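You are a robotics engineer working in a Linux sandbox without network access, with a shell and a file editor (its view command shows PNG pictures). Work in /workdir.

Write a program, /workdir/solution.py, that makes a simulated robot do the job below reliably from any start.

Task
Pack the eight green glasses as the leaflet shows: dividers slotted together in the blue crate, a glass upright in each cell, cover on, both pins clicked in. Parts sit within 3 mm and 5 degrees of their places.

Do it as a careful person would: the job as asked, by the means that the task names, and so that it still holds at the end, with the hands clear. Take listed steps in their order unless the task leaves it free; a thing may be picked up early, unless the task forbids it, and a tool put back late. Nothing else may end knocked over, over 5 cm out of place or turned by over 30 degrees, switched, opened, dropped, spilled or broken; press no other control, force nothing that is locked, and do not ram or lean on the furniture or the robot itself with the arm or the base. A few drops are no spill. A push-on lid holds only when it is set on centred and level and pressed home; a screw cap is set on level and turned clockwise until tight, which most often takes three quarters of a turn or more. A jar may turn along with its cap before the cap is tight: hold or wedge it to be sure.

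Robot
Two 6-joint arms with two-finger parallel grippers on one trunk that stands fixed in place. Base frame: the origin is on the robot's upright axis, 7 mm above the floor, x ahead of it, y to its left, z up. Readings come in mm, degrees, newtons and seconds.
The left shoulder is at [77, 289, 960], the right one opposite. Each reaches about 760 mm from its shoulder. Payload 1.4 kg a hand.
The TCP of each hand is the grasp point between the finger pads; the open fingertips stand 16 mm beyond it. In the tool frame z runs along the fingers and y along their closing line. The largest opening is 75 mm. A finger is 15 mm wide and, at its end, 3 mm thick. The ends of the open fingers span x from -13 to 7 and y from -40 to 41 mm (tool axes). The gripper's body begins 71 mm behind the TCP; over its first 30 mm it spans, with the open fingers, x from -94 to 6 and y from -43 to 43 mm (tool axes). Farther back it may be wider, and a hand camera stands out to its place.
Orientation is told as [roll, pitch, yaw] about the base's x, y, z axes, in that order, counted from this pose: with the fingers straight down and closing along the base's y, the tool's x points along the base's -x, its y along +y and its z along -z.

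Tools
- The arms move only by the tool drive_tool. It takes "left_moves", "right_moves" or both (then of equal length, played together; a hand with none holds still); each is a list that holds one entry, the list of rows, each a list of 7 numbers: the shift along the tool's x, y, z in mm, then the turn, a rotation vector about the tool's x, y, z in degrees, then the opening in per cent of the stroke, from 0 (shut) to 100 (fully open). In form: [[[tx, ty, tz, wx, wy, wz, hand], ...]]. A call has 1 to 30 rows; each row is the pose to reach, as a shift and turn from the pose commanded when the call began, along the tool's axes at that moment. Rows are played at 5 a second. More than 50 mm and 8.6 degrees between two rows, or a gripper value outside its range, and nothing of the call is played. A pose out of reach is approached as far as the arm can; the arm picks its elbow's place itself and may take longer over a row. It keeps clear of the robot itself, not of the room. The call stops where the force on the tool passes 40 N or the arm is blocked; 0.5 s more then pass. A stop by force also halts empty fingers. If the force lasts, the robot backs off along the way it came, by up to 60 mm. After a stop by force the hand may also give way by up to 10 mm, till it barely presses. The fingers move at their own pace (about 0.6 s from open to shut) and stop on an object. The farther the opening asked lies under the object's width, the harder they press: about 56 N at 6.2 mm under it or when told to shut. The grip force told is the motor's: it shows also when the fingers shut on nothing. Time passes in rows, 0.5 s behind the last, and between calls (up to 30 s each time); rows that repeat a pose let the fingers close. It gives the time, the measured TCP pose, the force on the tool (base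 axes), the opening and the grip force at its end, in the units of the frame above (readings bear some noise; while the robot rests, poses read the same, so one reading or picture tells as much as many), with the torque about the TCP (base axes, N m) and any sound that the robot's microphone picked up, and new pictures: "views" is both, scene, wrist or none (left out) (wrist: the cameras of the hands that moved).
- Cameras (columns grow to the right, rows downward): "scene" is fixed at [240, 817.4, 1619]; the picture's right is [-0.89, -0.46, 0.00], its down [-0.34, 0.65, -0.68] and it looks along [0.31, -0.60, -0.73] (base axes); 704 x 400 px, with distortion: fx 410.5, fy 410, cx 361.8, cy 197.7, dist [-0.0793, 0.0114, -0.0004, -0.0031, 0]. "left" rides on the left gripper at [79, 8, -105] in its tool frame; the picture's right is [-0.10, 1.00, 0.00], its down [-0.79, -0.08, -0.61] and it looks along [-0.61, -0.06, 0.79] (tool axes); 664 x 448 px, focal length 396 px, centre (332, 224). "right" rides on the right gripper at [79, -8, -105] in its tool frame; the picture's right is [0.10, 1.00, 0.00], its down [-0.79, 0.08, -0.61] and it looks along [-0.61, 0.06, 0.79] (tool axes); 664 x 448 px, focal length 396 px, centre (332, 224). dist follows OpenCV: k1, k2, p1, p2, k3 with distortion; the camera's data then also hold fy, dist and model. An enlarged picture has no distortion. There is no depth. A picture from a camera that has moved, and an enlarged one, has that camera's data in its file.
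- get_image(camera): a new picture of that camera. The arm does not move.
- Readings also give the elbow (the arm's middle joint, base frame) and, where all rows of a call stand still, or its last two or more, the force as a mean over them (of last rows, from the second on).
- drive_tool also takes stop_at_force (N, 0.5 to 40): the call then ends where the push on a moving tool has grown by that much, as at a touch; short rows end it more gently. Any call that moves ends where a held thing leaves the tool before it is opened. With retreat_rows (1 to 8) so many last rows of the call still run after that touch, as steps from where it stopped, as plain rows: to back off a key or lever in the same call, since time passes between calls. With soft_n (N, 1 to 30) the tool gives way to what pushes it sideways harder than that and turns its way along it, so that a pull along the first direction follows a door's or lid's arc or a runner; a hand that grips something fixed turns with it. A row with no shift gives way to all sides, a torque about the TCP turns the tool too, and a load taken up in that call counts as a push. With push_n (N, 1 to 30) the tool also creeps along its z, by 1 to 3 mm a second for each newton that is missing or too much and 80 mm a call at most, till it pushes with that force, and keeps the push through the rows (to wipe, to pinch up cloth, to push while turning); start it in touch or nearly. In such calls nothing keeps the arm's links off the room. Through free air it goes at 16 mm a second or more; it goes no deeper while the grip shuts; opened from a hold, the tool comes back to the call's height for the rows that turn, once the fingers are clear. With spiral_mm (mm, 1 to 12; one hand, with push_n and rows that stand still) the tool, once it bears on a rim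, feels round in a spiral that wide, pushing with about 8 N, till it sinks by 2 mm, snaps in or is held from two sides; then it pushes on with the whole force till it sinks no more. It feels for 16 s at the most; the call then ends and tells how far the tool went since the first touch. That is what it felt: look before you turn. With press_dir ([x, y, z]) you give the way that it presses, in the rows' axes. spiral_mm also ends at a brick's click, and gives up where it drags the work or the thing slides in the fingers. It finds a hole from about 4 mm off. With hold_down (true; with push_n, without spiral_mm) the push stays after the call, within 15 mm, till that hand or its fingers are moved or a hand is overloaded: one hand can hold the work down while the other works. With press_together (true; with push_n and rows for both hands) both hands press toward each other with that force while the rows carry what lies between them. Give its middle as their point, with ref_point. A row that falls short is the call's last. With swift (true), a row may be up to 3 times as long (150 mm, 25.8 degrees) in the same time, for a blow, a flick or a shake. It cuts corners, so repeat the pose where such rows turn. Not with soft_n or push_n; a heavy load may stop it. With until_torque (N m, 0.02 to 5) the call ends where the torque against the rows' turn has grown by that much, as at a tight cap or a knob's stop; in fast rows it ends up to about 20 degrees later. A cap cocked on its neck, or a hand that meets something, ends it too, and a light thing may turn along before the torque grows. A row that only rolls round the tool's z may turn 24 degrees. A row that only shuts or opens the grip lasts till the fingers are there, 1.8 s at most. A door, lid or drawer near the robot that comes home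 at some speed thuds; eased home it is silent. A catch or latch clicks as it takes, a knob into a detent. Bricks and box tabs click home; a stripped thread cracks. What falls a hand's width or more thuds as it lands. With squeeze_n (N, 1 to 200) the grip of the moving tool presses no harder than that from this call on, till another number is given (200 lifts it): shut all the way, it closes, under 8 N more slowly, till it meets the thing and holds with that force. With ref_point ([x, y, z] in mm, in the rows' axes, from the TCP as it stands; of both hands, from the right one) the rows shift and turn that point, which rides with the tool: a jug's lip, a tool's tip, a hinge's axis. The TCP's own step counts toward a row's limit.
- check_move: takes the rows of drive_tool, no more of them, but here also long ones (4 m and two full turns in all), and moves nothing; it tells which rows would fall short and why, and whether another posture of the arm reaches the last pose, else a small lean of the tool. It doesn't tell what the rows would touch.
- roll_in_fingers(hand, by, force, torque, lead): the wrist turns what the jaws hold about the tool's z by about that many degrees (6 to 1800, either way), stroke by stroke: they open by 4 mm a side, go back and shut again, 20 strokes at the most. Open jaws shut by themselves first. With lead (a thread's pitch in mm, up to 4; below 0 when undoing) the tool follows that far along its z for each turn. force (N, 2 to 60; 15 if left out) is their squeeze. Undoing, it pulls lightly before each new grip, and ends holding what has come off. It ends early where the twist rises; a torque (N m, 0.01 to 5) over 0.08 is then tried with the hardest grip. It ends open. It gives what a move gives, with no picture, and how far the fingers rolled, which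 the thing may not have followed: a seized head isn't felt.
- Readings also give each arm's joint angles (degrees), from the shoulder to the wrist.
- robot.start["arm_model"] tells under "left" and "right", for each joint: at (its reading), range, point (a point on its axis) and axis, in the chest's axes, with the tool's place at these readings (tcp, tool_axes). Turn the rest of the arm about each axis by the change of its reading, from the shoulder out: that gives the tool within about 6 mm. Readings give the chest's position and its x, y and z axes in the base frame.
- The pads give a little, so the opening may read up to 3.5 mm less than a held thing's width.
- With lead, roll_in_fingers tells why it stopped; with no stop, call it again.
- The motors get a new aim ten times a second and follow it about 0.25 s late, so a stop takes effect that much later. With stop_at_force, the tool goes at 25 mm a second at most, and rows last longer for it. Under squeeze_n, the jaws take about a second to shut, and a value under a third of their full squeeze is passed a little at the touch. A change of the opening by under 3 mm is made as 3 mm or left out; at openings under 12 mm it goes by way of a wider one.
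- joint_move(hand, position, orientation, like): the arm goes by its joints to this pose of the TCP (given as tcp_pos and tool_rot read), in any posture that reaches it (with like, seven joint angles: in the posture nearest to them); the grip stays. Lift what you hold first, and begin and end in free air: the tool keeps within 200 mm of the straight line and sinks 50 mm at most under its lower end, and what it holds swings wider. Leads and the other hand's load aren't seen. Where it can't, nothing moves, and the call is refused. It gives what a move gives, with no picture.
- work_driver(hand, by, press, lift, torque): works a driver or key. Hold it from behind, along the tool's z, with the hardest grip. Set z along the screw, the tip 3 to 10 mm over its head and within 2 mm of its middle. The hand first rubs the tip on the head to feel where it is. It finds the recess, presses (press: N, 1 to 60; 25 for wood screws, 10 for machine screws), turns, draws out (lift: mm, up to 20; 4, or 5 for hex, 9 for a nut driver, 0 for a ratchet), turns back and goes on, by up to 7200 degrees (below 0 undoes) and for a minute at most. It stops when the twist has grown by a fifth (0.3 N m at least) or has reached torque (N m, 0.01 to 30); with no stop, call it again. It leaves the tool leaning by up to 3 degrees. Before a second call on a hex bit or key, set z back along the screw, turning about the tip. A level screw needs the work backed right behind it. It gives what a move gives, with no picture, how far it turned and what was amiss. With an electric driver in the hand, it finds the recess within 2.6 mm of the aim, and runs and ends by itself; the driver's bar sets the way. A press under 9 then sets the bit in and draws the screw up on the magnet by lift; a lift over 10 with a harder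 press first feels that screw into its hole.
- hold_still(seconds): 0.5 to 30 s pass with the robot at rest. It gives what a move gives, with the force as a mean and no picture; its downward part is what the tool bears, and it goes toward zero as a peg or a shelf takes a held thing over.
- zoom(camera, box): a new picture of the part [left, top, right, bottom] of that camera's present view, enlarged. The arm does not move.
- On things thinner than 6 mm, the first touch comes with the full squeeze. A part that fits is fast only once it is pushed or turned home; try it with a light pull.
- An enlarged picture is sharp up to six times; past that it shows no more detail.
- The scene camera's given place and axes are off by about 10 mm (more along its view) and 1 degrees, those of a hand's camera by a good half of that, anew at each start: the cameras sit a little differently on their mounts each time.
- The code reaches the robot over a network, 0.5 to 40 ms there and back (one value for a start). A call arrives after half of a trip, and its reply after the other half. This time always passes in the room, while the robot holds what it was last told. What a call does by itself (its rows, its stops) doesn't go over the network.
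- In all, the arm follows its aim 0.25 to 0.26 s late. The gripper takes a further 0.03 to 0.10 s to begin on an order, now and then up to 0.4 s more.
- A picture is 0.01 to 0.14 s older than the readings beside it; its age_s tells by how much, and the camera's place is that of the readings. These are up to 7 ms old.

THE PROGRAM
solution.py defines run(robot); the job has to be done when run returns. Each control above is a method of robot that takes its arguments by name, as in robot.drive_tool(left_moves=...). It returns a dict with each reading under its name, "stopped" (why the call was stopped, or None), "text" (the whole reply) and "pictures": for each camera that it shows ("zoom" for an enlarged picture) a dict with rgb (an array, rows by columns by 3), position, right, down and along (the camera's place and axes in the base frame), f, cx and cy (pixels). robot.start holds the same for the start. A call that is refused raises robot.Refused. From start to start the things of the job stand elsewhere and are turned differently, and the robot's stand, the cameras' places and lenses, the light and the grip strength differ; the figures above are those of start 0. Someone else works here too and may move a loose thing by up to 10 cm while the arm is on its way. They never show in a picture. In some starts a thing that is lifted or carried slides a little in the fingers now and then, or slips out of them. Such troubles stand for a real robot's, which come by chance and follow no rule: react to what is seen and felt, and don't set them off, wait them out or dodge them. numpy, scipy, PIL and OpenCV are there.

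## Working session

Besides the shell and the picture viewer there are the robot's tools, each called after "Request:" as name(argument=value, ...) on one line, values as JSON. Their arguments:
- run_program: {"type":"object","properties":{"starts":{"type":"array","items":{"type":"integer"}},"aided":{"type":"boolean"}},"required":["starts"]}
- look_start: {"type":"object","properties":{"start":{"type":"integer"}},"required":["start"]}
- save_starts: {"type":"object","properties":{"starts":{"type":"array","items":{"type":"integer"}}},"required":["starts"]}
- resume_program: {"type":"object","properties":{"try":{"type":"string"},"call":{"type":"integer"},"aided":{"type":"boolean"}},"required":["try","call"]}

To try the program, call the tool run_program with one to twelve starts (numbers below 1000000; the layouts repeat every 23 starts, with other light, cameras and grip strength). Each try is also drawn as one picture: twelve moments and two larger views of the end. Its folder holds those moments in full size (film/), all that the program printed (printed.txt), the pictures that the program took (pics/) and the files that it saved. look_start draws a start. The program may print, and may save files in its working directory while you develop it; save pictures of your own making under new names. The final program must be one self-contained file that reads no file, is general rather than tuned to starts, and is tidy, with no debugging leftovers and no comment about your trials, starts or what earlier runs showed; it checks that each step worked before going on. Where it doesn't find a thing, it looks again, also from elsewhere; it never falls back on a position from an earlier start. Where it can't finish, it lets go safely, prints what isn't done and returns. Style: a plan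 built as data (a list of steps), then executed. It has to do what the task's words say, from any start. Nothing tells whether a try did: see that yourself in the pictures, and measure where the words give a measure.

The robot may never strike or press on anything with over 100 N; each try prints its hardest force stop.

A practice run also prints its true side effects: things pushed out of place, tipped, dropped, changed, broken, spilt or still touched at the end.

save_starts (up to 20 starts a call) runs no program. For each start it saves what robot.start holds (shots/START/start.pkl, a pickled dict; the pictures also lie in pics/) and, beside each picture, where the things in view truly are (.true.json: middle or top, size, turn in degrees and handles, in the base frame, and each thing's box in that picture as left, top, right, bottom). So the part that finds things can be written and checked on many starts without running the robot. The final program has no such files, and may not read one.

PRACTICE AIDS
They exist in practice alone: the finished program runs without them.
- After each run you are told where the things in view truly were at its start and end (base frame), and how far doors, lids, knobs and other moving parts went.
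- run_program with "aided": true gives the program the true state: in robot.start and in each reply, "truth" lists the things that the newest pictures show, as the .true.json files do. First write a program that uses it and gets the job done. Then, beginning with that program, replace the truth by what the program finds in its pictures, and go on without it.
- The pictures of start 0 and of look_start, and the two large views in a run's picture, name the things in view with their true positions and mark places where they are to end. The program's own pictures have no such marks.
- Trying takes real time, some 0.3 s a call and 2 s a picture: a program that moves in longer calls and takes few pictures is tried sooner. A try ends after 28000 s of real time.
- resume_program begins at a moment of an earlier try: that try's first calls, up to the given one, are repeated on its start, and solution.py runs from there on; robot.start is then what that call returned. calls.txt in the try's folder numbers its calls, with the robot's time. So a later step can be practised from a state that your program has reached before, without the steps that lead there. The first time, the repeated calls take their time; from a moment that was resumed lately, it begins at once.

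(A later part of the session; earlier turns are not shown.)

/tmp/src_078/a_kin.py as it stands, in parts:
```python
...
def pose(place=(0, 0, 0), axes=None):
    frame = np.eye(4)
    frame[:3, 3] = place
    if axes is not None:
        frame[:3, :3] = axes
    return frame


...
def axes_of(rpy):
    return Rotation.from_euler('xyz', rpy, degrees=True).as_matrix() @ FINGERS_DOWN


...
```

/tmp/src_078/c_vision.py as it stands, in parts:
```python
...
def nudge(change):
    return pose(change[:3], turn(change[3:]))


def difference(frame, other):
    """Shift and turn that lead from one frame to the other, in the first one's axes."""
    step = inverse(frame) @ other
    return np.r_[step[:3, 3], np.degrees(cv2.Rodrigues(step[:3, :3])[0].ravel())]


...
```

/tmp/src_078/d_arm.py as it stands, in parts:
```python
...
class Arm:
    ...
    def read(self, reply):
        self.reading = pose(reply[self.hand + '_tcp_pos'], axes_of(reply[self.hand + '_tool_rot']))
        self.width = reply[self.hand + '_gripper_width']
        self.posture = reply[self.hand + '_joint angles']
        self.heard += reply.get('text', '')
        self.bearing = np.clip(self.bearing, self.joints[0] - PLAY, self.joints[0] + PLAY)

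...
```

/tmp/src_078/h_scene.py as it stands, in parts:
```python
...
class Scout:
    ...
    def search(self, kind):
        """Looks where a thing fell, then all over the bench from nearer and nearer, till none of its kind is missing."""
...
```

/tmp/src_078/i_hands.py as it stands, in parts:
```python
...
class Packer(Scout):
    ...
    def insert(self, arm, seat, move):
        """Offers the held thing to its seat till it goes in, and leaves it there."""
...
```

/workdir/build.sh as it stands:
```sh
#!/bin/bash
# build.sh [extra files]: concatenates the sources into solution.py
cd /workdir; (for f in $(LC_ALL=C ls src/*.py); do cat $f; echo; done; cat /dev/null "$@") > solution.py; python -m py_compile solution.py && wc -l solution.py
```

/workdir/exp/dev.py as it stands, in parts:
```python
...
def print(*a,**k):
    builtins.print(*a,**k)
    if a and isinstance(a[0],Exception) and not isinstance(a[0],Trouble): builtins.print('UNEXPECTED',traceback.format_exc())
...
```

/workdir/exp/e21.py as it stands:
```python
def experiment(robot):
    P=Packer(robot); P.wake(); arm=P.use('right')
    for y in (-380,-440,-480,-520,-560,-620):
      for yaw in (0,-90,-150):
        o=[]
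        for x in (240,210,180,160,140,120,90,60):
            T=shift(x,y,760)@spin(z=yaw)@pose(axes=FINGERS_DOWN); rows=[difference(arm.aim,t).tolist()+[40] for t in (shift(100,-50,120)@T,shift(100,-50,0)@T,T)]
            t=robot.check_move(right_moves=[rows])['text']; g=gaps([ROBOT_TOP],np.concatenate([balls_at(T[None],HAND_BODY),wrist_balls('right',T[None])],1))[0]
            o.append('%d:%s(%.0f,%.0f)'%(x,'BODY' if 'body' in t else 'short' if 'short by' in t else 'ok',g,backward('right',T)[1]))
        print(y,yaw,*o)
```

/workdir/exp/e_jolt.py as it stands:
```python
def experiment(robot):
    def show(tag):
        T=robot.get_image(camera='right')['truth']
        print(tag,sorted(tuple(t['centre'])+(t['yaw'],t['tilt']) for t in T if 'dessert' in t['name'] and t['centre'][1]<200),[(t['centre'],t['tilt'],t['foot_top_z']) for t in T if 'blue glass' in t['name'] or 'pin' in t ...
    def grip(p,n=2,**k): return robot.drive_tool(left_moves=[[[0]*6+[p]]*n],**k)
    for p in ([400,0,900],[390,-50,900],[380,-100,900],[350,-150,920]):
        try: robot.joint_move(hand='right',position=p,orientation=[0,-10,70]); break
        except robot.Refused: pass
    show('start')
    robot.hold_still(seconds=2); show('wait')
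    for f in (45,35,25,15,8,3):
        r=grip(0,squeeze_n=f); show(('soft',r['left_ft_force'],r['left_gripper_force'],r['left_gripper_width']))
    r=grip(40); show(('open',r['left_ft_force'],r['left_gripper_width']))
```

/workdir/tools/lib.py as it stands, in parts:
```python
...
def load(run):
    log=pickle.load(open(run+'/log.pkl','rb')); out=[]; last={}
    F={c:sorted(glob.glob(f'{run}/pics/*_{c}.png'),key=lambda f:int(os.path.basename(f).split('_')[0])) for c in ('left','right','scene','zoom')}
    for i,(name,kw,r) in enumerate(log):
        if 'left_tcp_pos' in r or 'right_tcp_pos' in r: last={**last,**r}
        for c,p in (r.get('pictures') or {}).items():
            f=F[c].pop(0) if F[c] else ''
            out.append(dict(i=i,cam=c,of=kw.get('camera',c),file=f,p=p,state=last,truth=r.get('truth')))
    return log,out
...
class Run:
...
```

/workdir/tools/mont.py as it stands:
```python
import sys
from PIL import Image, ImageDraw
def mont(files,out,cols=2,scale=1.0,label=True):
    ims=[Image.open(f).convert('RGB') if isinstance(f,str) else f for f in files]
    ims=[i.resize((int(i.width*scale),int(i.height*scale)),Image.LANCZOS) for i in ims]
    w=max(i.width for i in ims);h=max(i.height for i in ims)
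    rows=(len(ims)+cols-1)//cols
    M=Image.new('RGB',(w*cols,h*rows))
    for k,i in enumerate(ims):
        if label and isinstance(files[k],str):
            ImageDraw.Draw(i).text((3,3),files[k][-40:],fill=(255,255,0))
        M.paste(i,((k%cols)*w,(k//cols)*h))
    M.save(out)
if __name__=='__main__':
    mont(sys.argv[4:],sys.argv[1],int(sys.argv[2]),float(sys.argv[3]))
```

View /workdir/view/a.png

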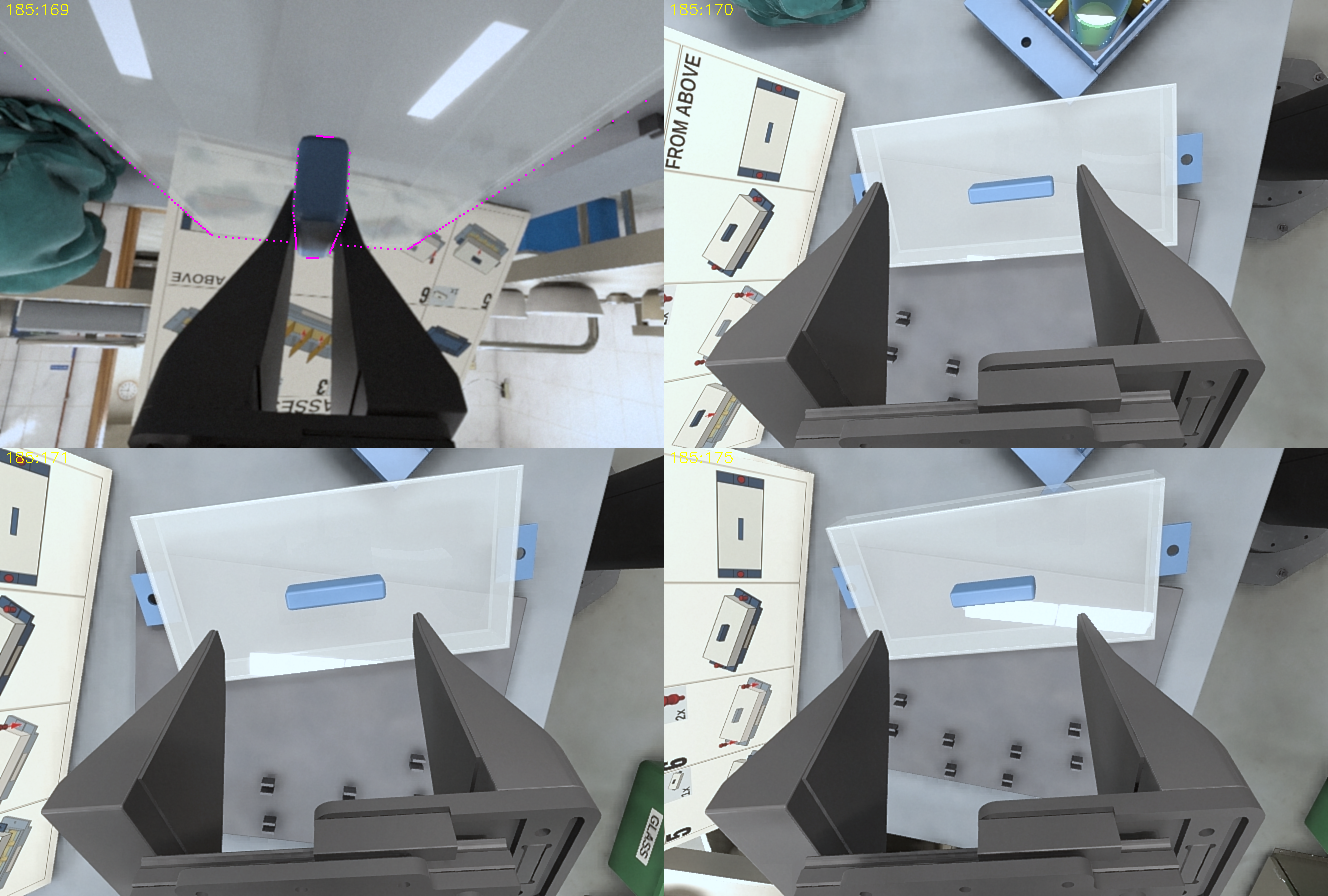

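```bash
cd /workdir && python3 tools/s.py 080 | grep -E "^(174|170)" | sed -E 's/<c[0-9]+p[0-9]+ the (left|right) arm was stopped[^>]*>//g' | cut -c1-1500; awk -F'[][ ]' '$2>=728 && $2<=765' runs/080_start172/out.txt | cut -c1-170; echo; awk -F'[][ ]' '$2>=1215 && $2<=1245' runs/080_start174/out.txt | cut -c1-170
```

```text
170:  131811@ Rcr0>@ 131811 Llo5.@ 131811 Lsh5. 131811 Lsh5. 131811 Lsh15.@ 131811 Rgl0. Rgl0. Rgl10. Rgl5. Rgl10. Rgl0. Rgl10. Rgl5.@ Lco15.@ Rpi2> Rpi1> Lpi32!. push!!!!!* Rpi20> Rpi32!!.!!.!!.!. push!!*!@ [1122s p225 cpu 54] 
174: @ Lcr0>@ Llo5.@ Lsh5. Lsh5. Lsh15.@ Lgl10. Rgl20. Lgl25. Rgl25. Lgl25. Rgl30. Rgl40. Rgl40.@ Lco5 <c600p180 stopped in row 5 (left hand): the held thing left the tool; the commanded pose i>  Lco5.@ Lpi41!!.!!. push!!*! Rpi14> Rpi32!!.!!.!!.!!.!!.!!.!!.!!.!!.!!.!!.!!.!!.!!.!!.!!.!!.!!.!!.!!.!!.!. push!!!!*!@ [1546s p292 cpu 77] 
[729 955s p208]   fit see_held 1.00 27 [ 0.  -0.  -0.   0.1  0.   0.1]
[729 955s p208] see_held -> width 19.7 true-est [ 0.2 -1.1  2.1] yaw -9.2 tilt 1/0.5
[729 955s p208]   fit see_crate 0.94 166 [-1.5 -0.5 -0.1  0.2  0.1 -0.1]
[733 960s p209]   fit see_held 0.82 23 [ 0.1 -0.  -0.  -0.1  0.1 -0.2]
[733 960s p209] see_held -> width 19.7 true-est [-0.9 -3.1  1.9] yaw -9.9 tilt 1/0.2
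[733 960s p209]   fit see_crate 0.74 80 [ 0.   0.7  0.3  0.1 -0.   0. ]
[736 961s p210]   fit see_held 0.86 24 [-0.1  0.   0.1 -0.2  0.6 -0.3]
[736 961s p210] see_held -> width 19.7 true-est [-0.7 -1.4  2.3] yaw -9.9 tilt 1/0.6
[736 961s p210]   fit see_crate 0.77 85 [ 0.  -0.8 -0.1  0.1  0.  -0. ]
[738 962s p211]   fit see_held 0.85 23 [ 0.2 -0.  -0.2  0.1 -0.5  0.2]
[738 962s p211] see_held -> width 19.7 true-est [-1.2 -2.5  1.7] yaw -9.9 tilt 1/0.4
[738 962s p211]   fit see_crate 0.77 85 [ 0.3  0.3  0.4  0.  -0.1  0. ]
[741 968s p211] press -> 8 [447.4 -96.4 808.2] [-1.1, 0.2, 6.9]
[741 968s p211] offer -> True (0, 0, 0) 1.8
[746 975s p212]   fit see_crate 0.87 109 [ 3.   1.2 -1.6  0.6  0.4 -0.3]
[746 975s p212]   fit seat_seen 0.98 62 [-0.4  0.1  3.9 -0.5 -3.   0. ]
[746 975s p212] insert -> TRUE [array([-1. ,  0.7,  5. ,  4. ])]
[746 975s p212] CLICK_IN call 746 cpu 64
[748 979s p213]   fit see_crate 0.75 112 [-0.  -1.1 -0.1 -1.3 -0.2  0.3]
[748 979s p213]   fit seat_seen 0.90 65 [-0.4  0.3  5.3 -1.1 -3.6 -0. ]
[751 981s p214]   fit see_crate 0.75 106 [ 0.5 -0.2 -0.3 -0.2  0.1 -0.1]
[754 983s p215]   fit see_crate 0.82 115 [-0.2 -0.1  0.  -0.1  0.   0. ]
[757 986s p215] press -> 8 [447.  -91.3 821.7] [-0.2, -1.0, 8.6]
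[758 988s p215] press -> 12 [446.8 -92.1 820. ] [-1.5, -0.8, 11.1]
[759 989s p215] press -> 15 [446.5 -92.4 818.8] [0.0, -1.0, 14.6]
[760 990s p215] press -> 18 [446.5 -92.8 817.8] [-1.9, -2.0, 18.0]
[761 992s p215] TEXT drive_tool None heard: snap
[761 992s p215] press -> 21 [446.7 -92.7 814.1] [1.4, 0.1, 21.1]
[763 996s p215] click_in -> right lean 3 True [-1.   0.7  5.   4. ]
[765 998s p216]   fit see_crate 0.82 260 [-1.9  0.3  1.2  0.3  0.2 -0. ]
[765 998s p216]   fit seat_seen 0.85 225 [ 0.1 -0.8  0.2 -0.7 -0.1 -0. ]
[765 998s p216]   fit seat_seen 0.96 53 [-0.2  0.9  0.  -0.1  0.1 -0.1]
[765 998s p216] CARRY pin 1 call 765 cpu 65

[1217 1492s p284]   fit see_held 0.85 28 [ 0.1 -0.  -0.   0.  -0.1 -0. ]
[1217 1492s p284] see_held -> width 19.7 true-est [0.3 1.2 1.1] yaw -38.8 tilt 1/0.7
[1217 1492s p284]   fit see_crate 0.81 85 [-0.1 -0.3  0.1 -0.   0.   0. ]
[1223 1496s p285]   fit see_held 0.84 26 [ 0.  -0.1 -0.1  0.2  0.1 -0. ]
[1223 1496s p285] see_held -> width 19.4 true-est [0.6 0.3 1.4] yaw -38.9 tilt 1/0.7
[1223 1496s p285]   fit see_crate 0.85 90 [-0.2  0.2 -0.3 -0.1  0.1 -0. ]
[1226 1501s p285] press -> 8 [408.6  45.2 810.5] [-0.9, 1.1, 6.5]
[1226 1501s p285] offer -> True [-0.  -4.5 -0. ] 1.1
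[1231 1508s p286]   fit see_crate 0.83 100 [ 0.5 -2.2 -0.8 -0.6 -0.7 -0.4]
[1231 1508s p286]   fit seat_seen 0.91 53 [ 0.   0.   1.9 -0.6 -0.4 -0. ]
[1231 1508s p286] insert -> TRUE [array([-1. ,  0.5,  4. ,  2. ])]
[1231 1508s p286] CLICK_IN call 1231 cpu 76
[1234 1518s p287]   fit see_crate 0.82 84 [ 1.3  0.1 -0.9  0.2  0.3  0.2]
[1234 1518s p287]   fit seat_seen 0.78 63 [ 0.3 -0.1  3.4 -2.1  0.2  0. ]
[1237 1521s p288]   fit see_crate 0.83 77 [-0.1  0.2 -0.5  0.   0.1  0.1]
[1239 1522s p289]   fit see_crate 0.76 71 [ 0.6 -0.4  0.1  0.1 -0.   0. ]
[1243 1524s p290]   fit see_crate 0.78 72 [ 0.3 -0.2  0.1  0.1  0.   0. ]
```

```bash
cd /workdir && cat > /tmp/q.py <<'E'
import sys; sys.path.insert(0,'/workdir/tools')
from lib import *
for r,a,b in (('080_start172',737,747),('080_start174',1222,1232),('078_start160',705,716),('062_start128',697,708)):
    R=Run('runs/'+r); print(r)
    for n in range(a,b):
        c=R.D['calls'][n-1]; h='left' if 'left_moves' in c[1] else 'right'
        if c[0]=='drive_tool':
            rows=np.array(c[1][h+'_moves'][0]); x=c[2]
            print(n,'t',x['time_s'],len(rows),rows[-1].round(1),'F',x[h+'_ft_force'],'T',x[h+'_wrist_torque'],x[h+'_tcp_pos'],x[h+'_tool_rot'],x[h+'_gripper_width'])
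        else: print(n,c[0])
E
python3 /tmp/q.py; cat exp/e152.py; sed -n 735,750p runs/080_start172/calls.txt | cut -c1-150
```

```text
080_start172
737 t 962.2 1 [ 2.9 -2.7 -1.   0.1 -0.6 -0.1  0. ] F [3.1, -0.7, -1.7] T [0.05, -0.04, 0.0] [452.1, -91.3, 820.9] [0.0, 55.2, -78.6] 19.7
738 get_image
739 t 963.8 5 [-19.3   1.8  12.3  -0.4   0.5  -0.5   0. ] F [-1.5, -1.5, 3.1] T [0.02, 0.09, -0.01] [453.6, -91.7, 809.9] [1.0, 55.6, -78.0] 19.7
740 t 965.8 7 [-12.5  -8.7   4.    1.5  -3.8   1.4   0. ] F [1.1, 0.9, 3.3] T [0.08, -0.02, 0.02] [452.9, -92.6, 808.2] [1.1, 55.5, -77.9] 19.7
741 t 967.7 7 [-19.3  -6.6   9.7   1.3  -3.7   0.8   0. ] F [-1.1, 0.2, 6.9] T [0.1, -0.05, 0.01] [452.7, -92.7, 802.6] [1.2, 54.5, -77.5] 19.7
742 t 970.0 9 [ 32.3  12.6 -19.6  -2.8   6.8  -2.3   0. ] F [2.4, -1.3, -1.3] T [0.04, -0.06, -0.02] [453.3, -92.8, 805.2] [1.8, 55.1, -77.2] 19.7
743 t 971.1 2 [ 0.   0.   0.   0.   0.   0.  46.9] F [0.6, -0.4, 0.3] T [0.07, -0.04, -0.03] [452.8, -92.3, 804.8] [1.6, 55.0, -77.2] 34.7
744 t 972.8 6 [ 43.5  -0.7 -32.   -0.2   0.5  -0.2  46.9] F [0.3, -0.2, -0.6] T [0.0, -0.02, 0.01] [449.6, -93.2, 853.1] [0.5, 55.1, -78.2] 34.7
745 t 974.8 7 [ 15.5   3.6 -40.5   2.3 -31.2   2.5 100. ] F [0.5, 0.3, -0.5] T [0.04, -0.01, -0.02] [458.9, -117.2, 890.1] [-2.9, 24.2, -80.0] 74.8
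746 get_image
080_start174
1222 t 1495.9 1 [ 0.5 -0.9  0.1  0.   0.  -0.4  0. ] F [3.5, 0.1, -0.9] T [0.03, 0.04, 0.05] [401.0, 51.1, 834.4] [16.3, 61.1, -53.1] 19.4
1223 get_image
1224 t 1497.5 5 [-22.    3.2   9.3  -0.2  -0.1   0.7   0. ] F [-4.9, -2.7, 5.7] T [-0.14, 0.04, -0.02] [407.8, 51.7, 823.1] [17.7, 61.9, -52.1] 19.1
1225 t 1499.4 7 [-16.2 -10.2   3.4   1.1  -4.5   2.6   0. ] F [1.8, 2.3, 2.6] T [0.13, 0.01, -0.02] [407.8, 52.0, 821.0] [16.6, 60.8, -53.3] 19.1
1226 t 1501.4 7 [-23.   -9.1   9.1   1.   -4.1   2.    0. ] F [-0.9, 1.1, 6.5] T [0.2, 0.02, -0.02] [407.1, 51.7, 815.1] [15.0, 59.8, -54.9] 19.0
1227 t 1503.5 8 [ 38.7  21.8 -19.4  -2.8   6.3  -4.5   0. ] F [-3.2, -0.9, 1.9] T [0.02, 0.01, -0.05] [406.5, 52.0, 818.1] [12.9, 60.4, -56.5] 19.1
1228 t 1504.6 2 [ 0.   0.   0.   0.   0.   0.  45.3] F [-1.8, -0.5, 0.8] T [0.07, 0.09, 0.04] [407.6, 52.4, 817.9] [14.0, 60.1, -55.5] 34.3
1229 t 1506.3 6 [ 46.6   2.9 -27.6   0.4   0.2   0.4  45.3] F [2.7, -0.4, -0.5] T [0.03, -0.01, 0.01] [409.4, 50.5, 869.2] [14.3, 59.7, -55.6] 34.3
1230 t 1508.5 8 [ 39.8  21.  -38.7  -2.9 -34.2  14.2 100. ] F [-0.2, -0.2, -1.2] T [0.07, 0.02, 0.01] [427.2, 39.2, 921.5] [-0.8, 27.0, -80.5] 74.3
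1231 get_image
078_start160
705 t 966.9 1 [ 4.5 -0.9 -2.4  0.3 -0.1  0.2  0. ] F [5.9, 3.7, -3.6] T [0.01, -0.04, -0.02] [514.9, 227.6, 830.1] [2.4, 57.0, 97.9] 19.1
706 t 967.6 1 [ 0.6  0.4 -0.  -0.   0.  -0.1  0. ] F [4.1, 3.1, -1.5] T [0.02, 0.06, 0.02] [513.9, 228.4, 830.4] [2.6, 57.0, 98.2] 19.1
707 get_image
708 t 969.3 5 [-21.8  -1.2  11.5   0.   -0.    0.3   0. ] F [-2.6, -0.4, 2.7] T [0.12, 0.02, -0.04] [514.7, 228.7, 819.7] [2.6, 57.6, 98.2] 19.1
709 t 971.2 7 [-14.6   8.    4.3  -1.5  -4.   -1.4   0. ] F [0.7, 0.4, 3.0] T [-0.12, -0.04, 0.02] [513.9, 229.1, 817.6] [2.3, 57.4, 97.8] 19.1
710 t 973.1 7 [-20.7   5.9  10.2  -1.3  -3.7  -0.8   0. ] F [-0.4, 0.0, 6.9] T [-0.09, -0.06, 0.0] [514.4, 229.2, 811.3] [2.1, 56.5, 97.5] 19.1
711 t 975.5 9 [ 33.5 -12.9 -20.3   2.7   6.7   2.    0. ] F [-2.3, -0.9, 0.9] T [-0.07, 0.02, 0.0] [514.4, 228.2, 814.7] [2.7, 57.2, 98.1] 19.1
712 t 976.4 2 [ 0.   0.   0.   0.   0.   0.  42.5] F [1.5, -0.2, -0.1] T [-0.04, 0.01, -0.03] [515.7, 228.6, 813.8] [1.6, 57.2, 97.2] 32.2
713 t 978.2 6 [ 47.   -1.9 -30.4   0.5   0.7   0.5  42.5] F [0.4, 0.0, -1.5] T [0.0, -0.04, 0.01] [516.6, 229.4, 862.9] [2.2, 57.2, 97.8] 32.2
714 t 980.3 8 [ 22.4  -2.8 -37.2  -0.1 -32.5  -1.8 100. ] F [0.0, 0.6, -0.6] T [0.04, 0.01, 0.04] [518.1, 249.7, 900.3] [2.5, 25.0, 98.0] 75.0
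715 get_image
062_start128
697 t 977.3 1 [ 1.6 -0.6 -1.3 -0.   0.  -0.1  0. ] F [1.2, -0.2, -0.9] T [0.02, -0.01, 0.06] [354.5, 362.6, 803.3] [2.8, -38.2, -61.2] 19.5
698 get_image
699 t 979.0 5 [14.4 -1.6 18.8  0.3 -0.  -0.6  0. ] F [-2.1, 0.4, 7.0] T [0.06, 0.01, -0.02] [355.6, 361.7, 790.0] [2.7, -38.8, -60.6] 19.5
700 t 980.8 6 [ 5.3 -8.8 -3.6  1.5  2.3 -1.2  0. ] F [-0.2, -1.5, 5.6] T [0.0, -0.02, 0.04] [355.0, 362.7, 790.0] [2.5, -38.8, -60.6] 19.5
701 t 982.3 5 [ 8.6 -8.   2.3  1.3  1.9 -1.1  0. ] F [0.7, 1.8, 5.0] T [-0.07, -0.12, -0.07] [354.1, 361.5, 789.4] [2.4, -38.4, -60.9] 19.5
702 t 983.8 5 [ 8.9 -8.   2.9  1.3  1.9 -1.1  0. ] F [0.6, 0.2, 10.4] T [-0.03, -0.07, -0.02] [353.8, 361.7, 787.9] [2.4, -38.3, -60.9] 19.5
703 t 986.0 8 [-26.9  24.8 -10.2  -4.2  -5.7   3.7   0. ] F [0.1, 0.9, 0.0] T [-0.05, -0.02, -0.02] [355.5, 361.9, 789.3] [2.9, -38.7, -61.2] 19.5
704 t 987.1 2 [ 0.   0.   0.   0.   0.   0.  39.6] F [-0.4, 0.4, 0.0] T [0.01, 0.0, -0.01] [355.0, 362.0, 789.2] [2.8, -38.7, -61.1] 29.6
705 t 988.9 6 [-34.1   4.3 -41.8  -0.6  -0.5   0.4  39.6] F [0.5, 0.5, -1.5] T [0.02, 0.02, 0.01] [354.6, 361.6, 838.7] [2.8, -38.7, -61.2] 29.6
706 t 992.1 13 [-57.9   7.8 -21.7  -2.   66.8 -16.6 100. ] F [-2.9, 0.7, 0.9] T [-0.03, -0.03, -0.03] [376.5, 338.5, 895.1] [3.3, 27.3, -42.2] 74.9
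707 get_image

def experiment(robot):
    D=pickle.load(open('/workdir/runs/078_start162/dev.pkl','rb'))
    last=[None]
    def show(tag):
        T=robot.get_image(camera='scene')['truth']
        s=str([(t['name'][0],)+tuple(int(x) for x in t['centre'])+(t['tilt'],) for t in T if any(s in t['name'] for s in('dessert','blue gl','cover','divider')) and 'board' not in t['name']]).replace("'",'').replace(',','')
        print(tag,s if s!=last[0] else 'same'); last[0]=s
    for k in range(8): robot.hold_still(seconds=5); show(k)
    for i in range(651,654):
        name,kw,_=D['calls'][i]
        r=getattr(robot,name)(**kw); show((i+1,r['right_tcp_pos']))
735 961.4 s drive_tool
736 961.4 s get_image
737 962.2 s drive_tool
738 962.2 s get_image
739 963.8 s drive_tool
740 965.8 s drive_tool
741 967.7 s drive_tool
742 970.0 s drive_tool
743 971.1 s drive_tool
744 972.8 s drive_tool
745 974.8 s drive_tool
746 974.8 s get_image
747 978.7 s drive_tool
748 978.7 s get_image
749 979.8 s drive_tool
750 981.1 s drive_tool
```

```bash
cd /workdir && cat > exp/e172.py <<'E'

def experiment(robot):
    D=pickle.load(open('/workdir/runs/080_start172/dev.pkl','rb'))
    last=[None]
    def show(tag):
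        T=robot.get_image(camera='scene')['truth']
        s=str([(t['name'][0],)+tuple(int(x) for x in t['centre'])+(t['tilt'],) for t in T if any(s in t['name'] for s in('dessert','blue gl','cover','pin')) and 'board' not in t['name']]).replace("'",'').replace(',','')
        print(tag,s if s!=last[0] else 'same'); last[0]=s
    t=robot.start.get('time_s'); print(t)
    first=min(range(730,746),key=lambda i:abs(D['calls'][i][2].get('time_s',0)-t))+1
    show(first)
    for i in range(first,745):
        name,kw,_=D['calls'][i]
        r=getattr(robot,name)(**kw); show((i+1,r.get('right_tcp_pos')))
E
./build.sh exp/dev.py exp/e172.py
```

```text
2541 solution.py
```

Request:
resume_program(try="080_start172", call=741, aided=true)

```text
start 172: the program ran to its end; ended at 975 s after 9 calls; force stops 0; side effects: none; picture: runs/081_start172/film.png
truly, at the start (base frame, mm): blue glass crate middle [513.0, 107.0, 756.0], turned 171.0 degrees; long divider middle [441.0, 444.0, 761.0], turned 16.0 degrees; short divider middle [501.0, 505.0, 761.0], turned 16.0 degrees; short divider middle [357.0, 463.0, 761.0], turned 16.0 degrees; short divider middle [418.0, 524.0, 761.0], turned 16.0 degrees; green dessert glass middle [597.0, -62.0, 766.0], turned -62.0 degrees; green dessert glass middle [683.0, -255.0, 774.0], turned -80.0 degrees; green dessert glass middle [727.0, -116.0, 771.0], turned -147.0 degrees; green dessert glass middle [594.0, -143.0, 774.0], turned -78.0 degrees; green dessert glass middle [611.0, -221.0, 774.0], turned -78.0 degrees; green dessert glass middle [457.0, -275.0, 772.0], turned 90.0 degrees; green dessert glass middle [456.0, -166.0, 774.0], turned 14.0 degrees; green dessert glass middle [532.0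, -238.0, 774.0], turned -78.0 degrees; clear crate cover middle [468.0, 352.0, 774.0], turned 16.0 degrees; red locking pin middle [514.0, -143.0, 751.0], turned -23.0 degrees; red locking pin middle [469.0, -363.0, 743.0], turned -146.0 degrees
truly, at the end (base frame, mm): blue glass crate middle [426.0, 61.0, 756.0], turned 101.0 degrees; long divider middle [425.0, 62.0, 757.0], turned -80.0 degrees; short divider middle [414.0, 124.0, 757.0], turned 10.0 degrees; short divider middle [426.0, 61.0, 757.0], turned 10.0 degrees; short divider middle [437.0, -2.0, 757.0], turned 10.0 degrees; green dessert glass middle [380.0, 151.0, 770.0], turned -26.0 degrees; green dessert glass middle [449.0, 98.0, 770.0], turned -63.0 degrees; green dessert glass middle [438.0, 161.0, 770.0], turned -27.0 degrees; green dessert glass middle [461.0, 36.0, 770.0], turned -42.0 degrees; green dessert glass middle [390.0, 88.0, 770.0], turned -42.0 degrees; green dessert glass middle [413.0, -39.0, 770.0], turned 49.0 degrees; green dessert glass middle [402.0, 24.0, 770.0], turned 45.0 degrees; green dessert glass middle [472.0, -28.0, 770.0], turned -41.0 degrees; clear crate cover middle [425.0, 62.0, 802.0], turned -80.0 degrees; red locking pin middle [453.0, -88.0, 784.0], turned -89.0 degrees; glass board middle [596.0, -224.0, 746.0], turned -78.0 degrees
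```

```bash
cd /workdir && cat $(ls -d runs/08[1-9]* | tail -1)/out.txt
```

```text
967.7
741 [(b 426 61 756 0) (g 380 151 770 0) (g 449 98 770 0) (g 438 161 770 0) (g 461 36 770 0) (g 390 88 770 0) (g 413 -39 770 0) (g 402 24 770 0) (g 472 -28 770 0) (c 425 62 802 0) (r 453 -88 784 1) (r 469 -363 743 87)]
(742, [453.1, -92.1, 805.1]) same
(743, [451.8, -92.2, 804.1]) same
(744, [451.4, -93.1, 854.5]) same
(745, [458.7, -117.4, 890.1]) same
[9 975s p-1] cpu 0
```

Request:
resume_program(try="080_start172", call=743, aided=true)

```text
start 172: the program ran to its end; ended at 975 s after 5 calls; force stops 0; side effects: none; picture: runs/082_start172/film.png
truly, at the start (base frame, mm): blue glass crate middle [513.0, 107.0, 756.0], turned 171.0 degrees; long divider middle [441.0, 444.0, 761.0], turned 16.0 degrees; short divider middle [501.0, 505.0, 761.0], turned 16.0 degrees; short divider middle [357.0, 463.0, 761.0], turned 16.0 degrees; short divider middle [418.0, 524.0, 761.0], turned 16.0 degrees; green dessert glass middle [597.0, -62.0, 766.0], turned -62.0 degrees; green dessert glass middle [683.0, -255.0, 774.0], turned -80.0 degrees; green dessert glass middle [727.0, -116.0, 771.0], turned -147.0 degrees; green dessert glass middle [594.0, -143.0, 774.0], turned -78.0 degrees; green dessert glass middle [611.0, -221.0, 774.0], turned -78.0 degrees; green dessert glass middle [457.0, -275.0, 772.0], turned 90.0 degrees; green dessert glass middle [456.0, -166.0, 774.0], turned 14.0 degrees; green dessert glass middle [532.0, -238.0, 774.0], turned -78.0 degrees; clear crate cover middle [468.0, 352.0, 774.0], turned 16.0 degrees; red locking pin middle [514.0, -143.0, 751.0], turned -23.0 degrees; red locking pin middle [469.0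, -363.0, 743.0], turned -146.0 degrees
truly, at the end (base frame, mm): blue glass crate middle [426.0, 60.0, 756.0], turned 100.0 degrees; long divider middle [426.0, 60.0, 757.0], turned -80.0 degrees; short divider middle [415.0, 123.0, 757.0], turned 10.0 degrees; green dessert glass middle [380.0, 145.0, 770.0], turned -32.0 degrees; green dessert glass middle [450.0, 98.0, 770.0], turned -66.0 degrees; green dessert glass middle [440.0, 159.0, 770.0], turned -31.0 degrees; green dessert glass middle [461.0, 37.0, 770.0], turned -43.0 degrees; green dessert glass middle [390.0, 85.0, 770.0], turned -47.0 degrees; green dessert glass middle [414.0, -38.0, 770.0], turned 49.0 degrees; green dessert glass middle [403.0, 25.0, 770.0], turned 45.0 degrees; green dessert glass middle [471.0, -28.0, 770.0], turned -41.0 degrees; clear crate cover middle [426.0, 59.0, 802.0], turned -80.0 degrees; red locking pin middle [453.0, -89.0, 784.0], turned -88.0 degrees; glass board middle [596.0, -224.0, 746.0], turned -78.0 degrees; divider board middle [449.0, 415.0, 743.0], turned -74.0 degrees; teal t-shirt middle [801.0, 139.0, 777.0], its own corners (two of the hem, then the upper outer ends) [[711.0, 112.0, 737.0], [807.0, 160.0, 735.0], [750.0, -4.0, 745.0], [721.0, 183.0, 734.0]], the middle of its top edge [916.0, 131.0, 738.0], 12% lying open
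```

```bash
cd /workdir && cat $(ls -d runs/08[1-9]* | tail -1)/out.txt
```

```text
971.1
743 [(b 426 60 756 0) (g 380 145 770 0) (g 450 98 770 0) (g 440 159 770 0) (g 461 37 770 0) (g 390 85 770 0) (g 414 -38 770 0) (g 403 25 770 0) (g 471 -28 770 0) (c 426 59 802 0) (r 453 -89 784 4) (r 469 -363 743 87)]
(744, [450.5, -94.0, 853.0]) same
(745, [458.2, -117.3, 889.7]) [(b 426 60 756 0) (g 380 145 770 0) (g 450 98 770 0) (g 440 159 770 0) (g 461 37 770 0) (g 390 85 770 0) (g 414 -38 770 0) (g 403 25 770 0) (g 471 -28 770 0) (c 426 59 802 0) (r 453 -89 784 4)]
[5 975s p-1] cpu 0
```

Request:
resume_program(try="080_start172", call=742, aided=true)

```text
start 172: the program ran to its end; ended at 975 s after 7 calls; force stops 0; side effects: none; picture: runs/083_start172/film.png
truly, at the start (base frame, mm): blue glass crate middle [513.0, 107.0, 756.0], turned 171.0 degrees; long divider middle [441.0, 444.0, 761.0], turned 16.0 degrees; short divider middle [501.0, 505.0, 761.0], turned 16.0 degrees; short divider middle [357.0, 463.0, 761.0], turned 16.0 degrees; short divider middle [418.0, 524.0, 761.0], turned 16.0 degrees; green dessert glass middle [597.0, -62.0, 766.0], turned -62.0 degrees; green dessert glass middle [683.0, -255.0, 774.0], turned -80.0 degrees; green dessert glass middle [727.0, -116.0, 771.0], turned -147.0 degrees; green dessert glass middle [594.0, -143.0, 774.0], turned -78.0 degrees; green dessert glass middle [611.0, -221.0, 774.0], turned -78.0 degrees; green dessert glass middle [457.0, -275.0, 772.0], turned 90.0 degrees; green dessert glass middle [456.0, -166.0, 774.0], turned 14.0 degrees; green dessert glass middle [532.0, -238.0, 774.0], turned -78.0 degrees; clear crate cover middle [468.0, 352.0, 774.0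], turned 16.0 degrees; red locking pin middle [514.0, -143.0, 751.0], turned -23.0 degrees; red locking pin middle [469.0, -363.0, 743.0], turned -146.0 degrees
truly, at the end (base frame, mm): blue glass crate middle [426.0, 60.0, 756.0], turned 100.0 degrees; long divider middle [426.0, 60.0, 757.0], turned -80.0 degrees; short divider middle [415.0, 123.0, 757.0], turned 10.0 degrees; green dessert glass middle [380.0, 145.0, 770.0], turned -32.0 degrees; green dessert glass middle [450.0, 98.0, 770.0], turned -66.0 degrees; green dessert glass middle [440.0, 159.0, 770.0], turned -31.0 degrees; green dessert glass middle [461.0, 37.0, 770.0], turned -43.0 degrees; green dessert glass middle [390.0, 85.0, 770.0], turned -47.0 degrees; green dessert glass middle [414.0, -38.0, 770.0], turned 49.0 degrees; green dessert glass middle [403.0, 25.0, 770.0], turned 45.0 degrees; green dessert glass middle [471.0, -28.0, 770.0], turned -41.0 degrees; clear crate cover middle [426.0, 59.0, 802.0], turned -80.0 degrees; red locking pin middle [453.0, -89.0, 784.0], turned -88.0 degrees; glass board middle [596.0, -224.0, 746.0], turned -78.0 degrees; divider board middle [449.0, 415.0, 743.0], turned -74.0 degrees; teal t-shirt middle [801.0, 139.0, 777.0], its own corners (two of the hem, then the upper outer ends) [[711.0, 112.0, 737.0], [807.0, 160.0, 735.0], [750.0, -4.0, 745.0], [721.0, 183.0, 734.0]], the middle of its top edge [916.0, 131.0, 738.0], 12% lying open
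```

```bash
cd /workdir && cat $(ls -d runs/08[1-9]* | tail -1)/out.txt
```

```text
970.0
742 [(b 426 60 756 0) (g 380 145 770 0) (g 450 98 770 0) (g 440 159 770 0) (g 461 37 770 0) (g 390 85 770 0) (g 414 -38 770 0) (g 403 25 770 0) (g 471 -28 770 0) (c 426 59 802 0) (r 453 -89 784 4) (r 469 -363 743 87)]
(743, [452.8, -92.5, 804.8]) same
(744, [450.4, -94.0, 852.9]) same
(745, [458.5, -117.0, 888.7]) [(b 426 60 756 0) (g 380 145 770 0) (g 450 98 770 0) (g 440 159 770 0) (g 461 37 770 0) (g 390 85 770 0) (g 414 -38 770 0) (g 403 25 770 0) (g 471 -28 770 0) (c 426 59 802 0) (r 453 -89 784 4)]
[7 975s p-1] cpu 0
```

```bash
cd /workdir && cat > /tmp/q.py <<'E'
import re,glob,numpy as np
for d in sorted(sum((glob.glob(f'runs/{a}*') for a in '049 052 062 071 073 078 080'.split()),[])):
    T=open(d+'/out.txt').read(); L=T.split('\n'); big=0; first=True; prev=None
    for l in L:
        if 'take ->' in l: first=True
        m=re.search(r'fit see_held ([\d.]+) \d+ \[(.*)\]',l)
        if m:
            v=np.array(m[2].split(),float)
            if not first and float(m[1])>.85 and np.linalg.norm(v[:3])>2.5: big+=1
            first=False
    n=int(d.split('start')[1])
    print(('*' if n in(111,128,146,152,160,162,172,174) else '')+str(n)+':%d/%d'%(big,T.count('TEXT drive_tool stopped')and len(re.findall(r'TEXT.*held thing left',T))),end='  ')
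E
python3 /tmp/q.py
```

```text
100:0/1  101:0/0  102:0/0  103:0/0  104:1/0  105:0/0  106:0/0  107:1/1  108:0/1  109:0/1  110:0/0  *111:0/0  104:0/1  112:0/0  113:0/0  114:1/0  115:0/0  116:0/0  117:0/2  118:0/0  119:0/0  120:0/0  121:0/0  122:0/1  123:0/0  124:0/1  125:0/0  126:0/0  127:0/0  *128:0/0  129:0/0  130:0/0  131:0/0  132:0/0  133:0/0  134:0/0  135:1/0  136:0/0  137:0/0  138:0/0  139:0/0  140:0/0  141:1/0  142:0/0  143:0/0  144:0/0  145:0/0  *146:0/0  143:0/0  147:0/0  148:0/1  149:0/0  150:1/0  151:0/0  *152:0/1  153:0/0  154:1/0  155:0/0  156:0/1  157:1/1  *152:0/1  153:0/0  157:0/0  158:1/0  159:0/0  *160:0/0  161:0/0  *162:0/0  163:0/0  164:0/0  165:0/1  166:0/0  *162:0/0  170:0/0  171:0/0  *172:1/0  173:0/0  *174:1/1  175:0/0  178:0/0  184:0/0  185:0/3  193:0/0  201:0/0  
```

```bash
cd /workdir && cat > exp/e172.py <<'E'

def experiment(robot):
    D=pickle.load(open('/workdir/runs/080_start172/dev.pkl','rb'))
    last=[None]
    def show(tag):
        T=robot.get_image(camera='scene')['truth']
        G=np.array([t['centre'][:2]+[t['yaw']] for t in T if 'dessert' in t['name'] and 'board' not in t['name']])
        o=[(t['name'][0],)+tuple(int(x) for x in t['centre'])+(int(t['yaw']),t['tilt']) for t in T if any(s in t['name'] for s in('blue gl','cover','pin'))][:3]
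        d=None if last[0] is None or last[0].shape!=G.shape else (G-last[0]).astype(int); last[0]=G
        print(tag,str(o).replace("'",'').replace(',',''),'' if d is None or abs(d).max()<2 else 'JOLT '+str(d.tolist()).replace(',',''))
    up=np.array(D['calls'][741][1]['left_moves'][0]); E=nudge(up[-1,:6])
    down=[difference(E,nudge(r[:6])).tolist()+[0] for r in [*up[::-1][2:],np.zeros(7),np.zeros(7)]]
    show('start')
    for k in range(50):
        r=robot.drive_tool(left_moves=[up.tolist()]); a=(r['left_tcp_pos'][2],r['left_ft_force'][2])
        r=robot.drive_tool(left_moves=[down]); show((k,a,r['left_tcp_pos'][2],r['left_ft_force'][2]))
E
./build.sh exp/dev.py exp/e172.py
```

```text
2543 solution.py
```

Request:
resume_program(try="080_start172", call=741, aided=true)

```text
start 172: the program ran to its end; ended at 968 s after 0 calls; force stops 0; side effects: crate pin is still touched; picture: runs/084_start172/film.png
truly, at the start (base frame, mm): blue glass crate middle [513.0, 107.0, 756.0], turned 171.0 degrees; long divider middle [441.0, 444.0, 761.0], turned 16.0 degrees; short divider middle [501.0, 505.0, 761.0], turned 16.0 degrees; short divider middle [357.0, 463.0, 761.0], turned 16.0 degrees; short divider middle [418.0, 524.0, 761.0], turned 16.0 degrees; green dessert glass middle [597.0, -62.0, 766.0], turned -62.0 degrees; green dessert glass middle [683.0, -255.0, 774.0], turned -80.0 degrees; green dessert glass middle [727.0, -116.0, 771.0], turned -147.0 degrees; green dessert glass middle [594.0, -143.0, 774.0], turned -78.0 degrees; green dessert glass middle [611.0, -221.0, 774.0], turned -78.0 degrees; green dessert glass middle [457.0, -275.0, 772.0], turned 90.0 degrees; green dessert glass middle [456.0,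 -166.0, 774.0], turned 14.0 degrees; green dessert glass middle [532.0, -238.0, 774.0], turned -78.0 degrees; clear crate cover middle [468.0, 352.0, 774.0], turned 16.0 degrees; red locking pin middle [514.0, -143.0, 751.0], turned -23.0 degrees; red locking pin middle [469.0, -363.0, 743.0], turned -146.0 degrees
truly, at the end (base frame, mm): blue glass crate middle [426.0, 61.0, 756.0], turned 101.0 degrees; long divider middle [425.0, 62.0, 757.0], turned -80.0 degrees; short divider middle [414.0, 124.0, 757.0], turned 10.0 degrees; short divider middle [426.0, 61.0, 757.0], turned 10.0 degrees; short divider middle [437.0, -2.0, 757.0], turned 10.0 degrees; green dessert glass middle [380.0, 151.0, 770.0], turned -26.0 degrees; green dessert glass middle [449.0, 98.0, 770.0], turned -63.0 degrees; green dessert glass middle [438.0, 161.0, 770.0], turned -27.0 degrees; green dessert glass middle [461.0, 36.0, 770.0], turned -42.0 degrees; green dessert glass middle [390.0, 88.0, 770.0], turned -42.0 degrees; green dessert glass middle [413.0, -39.0, 770.0], turned 49.0 degrees; green dessert glass middle [402.0, 24.0, 770.0], turned 45.0 degrees; green dessert glass middle [472.0, -28.0, 770.0], turned -41.0 degrees; clear crate cover middle [425.0, 62.0, 802.0], turned -80.0 degrees; red locking pin middle [453.0, -88.0, 784.0], turned -89.0 degrees; red locking pin middle [469.0, -363.0, 743.0], turned -146.0 degrees
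KeyError: 'left_moves'
```

```bash
cd /workdir && cat $(ls -d runs/08[1-9]* | tail -1)/out.txt | awk 'NR<5 || /JOLT|TEXT/ || NR%8==0'
```

```text
Traceback (most recent call last):
  File "solution.py", line 2524, in run
    try: (globals().get('experiment') or _run)(Rec(robot))
         ~~~~~~~~~~~~~~~~~~~~~~~~~~~~~~~~~~~~~^^^^^^^^^^^^
KeyError: 'left_moves'
```

```bash
cd /workdir && sed -i 's/left_/right_/g' exp/e172.py && ./build.sh exp/dev.py exp/e172.py
```

```text
2543 solution.py
```

Request:
resume_program(try="080_start172", call=741, aided=true)

```text
start 172: the program ran to its end; ended at 1200 s after 151 calls; force stops 0; side effects: crate pin is still touched; picture: runs/085_start172/film.png
truly, at the start (base frame, mm): blue glass crate middle [513.0, 107.0, 756.0], turned 171.0 degrees; long divider middle [441.0, 444.0, 761.0], turned 16.0 degrees; short divider middle [501.0, 505.0, 761.0], turned 16.0 degrees; short divider middle [357.0, 463.0, 761.0], turned 16.0 degrees; short divider middle [418.0, 524.0, 761.0], turned 16.0 degrees; green dessert glass middle [597.0, -62.0, 766.0], turned -62.0 degrees; green dessert glass middle [683.0, -255.0, 774.0], turned -80.0 degrees; green dessert glass middle [727.0, -116.0, 771.0], turned -147.0 degrees; green dessert glass middle [594.0, -143.0, 774.0], turned -78.0 degrees; green dessert glass middle [611.0, -221.0, 774.0], turned -78.0 degrees; green dessert glass middle [457.0, -275.0, 772.0], turned 90.0 degrees; green dessert glass middle [456.0, -166.0, 774.0], turned 14.0 degrees; green dessert glass middle [532.0, -238.0, 774.0], turned -78.0 degrees; clear crate cover middle [468.0, 352.0, 774.0], turned 16.0 degrees; red locking pin middle [514.0, -143.0, 751.0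], turned -23.0 degrees; red locking pin middle [469.0, -363.0, 743.0], turned -146.0 degrees
truly, at the end (base frame, mm): blue glass crate middle [425.0, 61.0, 756.0], turned 101.0 degrees; long divider middle [425.0, 60.0, 757.0], turned -79.0 degrees; short divider middle [425.0, 60.0, 757.0], turned 11.0 degrees; short divider middle [437.0, -2.0, 757.0], turned 11.0 degrees; green dessert glass middle [379.0, 146.0, 770.0], turned -23.0 degrees; green dessert glass middle [449.0, 98.0, 770.0], turned -62.0 degrees; green dessert glass middle [437.0, 158.0, 770.0], turned -25.0 degrees; green dessert glass middle [461.0, 37.0, 770.0], turned -43.0 degrees; green dessert glass middle [390.0, 86.0, 770.0], turned -41.0 degrees; green dessert glass middle [412.0, -37.0, 770.0], turned 48.0 degrees; green dessert glass middle [402.0, 26.0, 770.0], turned 45.0 degrees; green dessert glass middle [471.0, -27.0, 770.0], turned -41.0 degrees; clear crate cover middle [426.0, 60.0, 802.0], turned -79.0 degrees; red locking pin middle [454.0, -89.0, 783.0], turned -88.0 degrees; red locking pin middle [469.0, -363.0, 743.0], turned -146.0 degrees; glass board middle [596.0, -224.0, 746.0], turned -78.0 degrees
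```

```bash
cd /workdir && cat $(ls -d runs/08[1-9]* | tail -1)/out.txt | awk 'NR<5 || /JOLT|TEXT/ || NR%8==0'
```

```text
start [(b 426 61 756 101 0) (c 425 62 802 -80 0) (r 453 -88 784 -89 1)] 
(0, (805.1, 0.3), 802.8, 5.3) [(b 426 61 756 101 0) (c 425 62 802 -80 0) (r 453 -88 784 -89 2)] 
(1, (804.8, 2.3), 802.5, 6.2) [(b 426 61 756 101 0) (c 425 62 802 -80 0) (r 453 -88 784 -88 2)] 
(2, (804.9, 0.6), 802.0, 6.2) [(b 426 61 756 101 0) (c 425 62 802 -80 0) (r 453 -88 784 -89 1)] 
(6, (804.6, -1.6), 801.9, 6.8) [(b 426 61 756 101 0) (c 425 62 802 -80 0) (r 453 -88 784 -88 2)] 
(14, (804.2, 0.0), 801.8, 7.4) [(b 426 61 756 100 0) (c 425 62 802 -80 0) (r 453 -88 783 -88 1)] 
(22, (804.3, -0.8), 801.6, 6.8) [(b 426 61 756 100 0) (c 425 62 802 -80 0) (r 453 -88 783 -88 1)] 
(26, (803.8, -0.6), 801.4, 6.8) [(b 425 61 756 101 0) (c 426 60 802 -79 0) (r 453 -89 783 -88 2)] JOLT [[0 -5 3] [-1 0 1] [-1 -4 2] [0 1 -1] [0 -2 1] [-1 1 -1] [0 2 0] [0 1 0]]
(30, (803.9, 0.2), 801.4, 6.6) [(b 425 61 756 101 0) (c 426 60 802 -79 0) (r 454 -89 783 -88 2)] 
(38, (803.6, 0.9), 801.3, 7.2) [(b 425 61 756 101 0) (c 426 60 802 -79 0) (r 454 -89 783 -88 2)] 
(46, (803.4, 0.6), 801.2, 7.0) [(b 425 61 756 101 0) (c 426 60 802 -79 0) (r 454 -88 783 -88 2)] 
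```

```bash
cd /workdir && cat > exp/e172.py <<'E'

def experiment(robot):
    D=pickle.load(open('/workdir/runs/080_start172/dev.pkl','rb'))
    last=[None]
    def show(tag):
        T=robot.get_image(camera='scene')['truth']
        G=np.array([t['centre'][:2]+[t['yaw']] for t in T if 'dessert' in t['name'] and 'board' not in t['name']])
        o=[(t['name'][0],)+tuple(int(x) for x in t['centre'])+(int(t['yaw']),t['tilt']) for t in T if any(s in t['name'] for s in('blue gl','cover','pin'))][:3]
        d=None if last[0] is None or last[0].shape!=G.shape else (G-last[0]).astype(int); last[0]=G
        print(tag,str(o).replace("'",'').replace(',',''),'' if d is None or abs(d).max()<2 else 'JOLT '+str(d.tolist()).replace(',',''))
    up=np.array(D['calls'][741][1]['right_moves'][0]); Rm=axes_of(robot.start['right_tool_rot'])
    rng=np.random.default_rng(1); cur=np.eye(4)
    show('start')
    for k in range(30):
        aims=[]
        for j in range(10):
            a=rng.uniform(0,6.3); aims+=[pose(Rm.T@(9*np.array([np.cos(a),np.sin(a),0])))@nudge(up[-1,:6]*(rng.uniform(.7,1) if j%2==0 else rng.uniform(0,.3)))]
        rows=[]; p=cur
        for a in aims: rows+=[difference(cur,p@nudge(difference(p,a)*s)).tolist()+[0] for s in(1/3,2/3,1)]; p=a
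        cur=p; r=robot.drive_tool(right_moves=[rows],**SQ); show((k,r['right_tcp_pos'][2],r['right_ft_force'][2],r['right_gripper_width'],r['right_gripper_force']))
SQ={}
E
./build.sh exp/dev.py exp/e172.py
```

```text
2548 solution.py
```

Request:
resume_program(try="080_start172", call=741, aided=true)

```text
start 172: the program ran to its end; ended at 1164 s after 61 calls; force stops 0; side effects: crate pin is still touched; picture: runs/086_start172/film.png
truly, at the start (base frame, mm): blue glass crate middle [513.0, 107.0, 756.0], turned 171.0 degrees; long divider middle [441.0, 444.0, 761.0], turned 16.0 degrees; short divider middle [501.0, 505.0, 761.0], turned 16.0 degrees; short divider middle [357.0, 463.0, 761.0], turned 16.0 degrees; short divider middle [418.0, 524.0, 761.0], turned 16.0 degrees; green dessert glass middle [597.0, -62.0, 766.0], turned -62.0 degrees; green dessert glass middle [683.0, -255.0, 774.0], turned -80.0 degrees; green dessert glass middle [727.0, -116.0, 771.0], turned -147.0 degrees; green dessert glass middle [594.0, -143.0, 774.0], turned -78.0 degrees; green dessert glass middle [611.0, -221.0, 774.0], turned -78.0 degrees; green dessert glass middle [457.0, -275.0, 772.0], turned 90.0 degrees; green dessert glass middle [456.0, -166.0, 774.0], turned 14.0 degrees; green dessert glass middle [532.0, -238.0, 774.0], turned -78.0 degrees; clear crate cover middle [468.0, 352.0, 774.0], turned 16.0 degrees; red locking pin middle [514.0, -143.0, 751.0], turned -23.0 degrees; red locking pin middle [469.0, -363.0, 743.0], turned -146.0 degrees
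truly, at the end (base frame, mm): blue glass crate middle [424.0, 60.0, 756.0], turned 100.0 degrees; long divider middle [424.0, 61.0, 757.0], turned -80.0 degrees; short divider middle [413.0, 124.0, 757.0], turned 10.0 degrees; short divider middle [424.0, 61.0, 757.0], turned 10.0 degrees; short divider middle [435.0, -2.0, 757.0], turned 10.0 degrees; green dessert glass middle [379.0, 151.0, 770.0], turned -26.0 degrees; green dessert glass middle [448.0, 97.0, 770.0], turned -64.0 degrees; green dessert glass middle [438.0, 160.0, 770.0], turned -28.0 degrees; green dessert glass middle [459.0, 35.0, 770.0], turned -43.0 degrees; green dessert glass middle [389.0, 89.0, 770.0], turned -43.0 degrees; green dessert glass middle [410.0, -38.0, 770.0], turned 48.0 degrees; green dessert glass middle [400.0, 25.0, 770.0], turned 45.0 degrees; green dessert glass middle [468.0, -29.0, 770.0], turned -42.0 degrees; clear crate cover middle [423.0, 60.0, 802.0], turned -80.0 degrees; red locking pin middle [449.0, -90.0, 778.0], turned -89.0 degrees; red locking pin middle [469.0, -363.0, 743.0], turned -146.0 degrees
```

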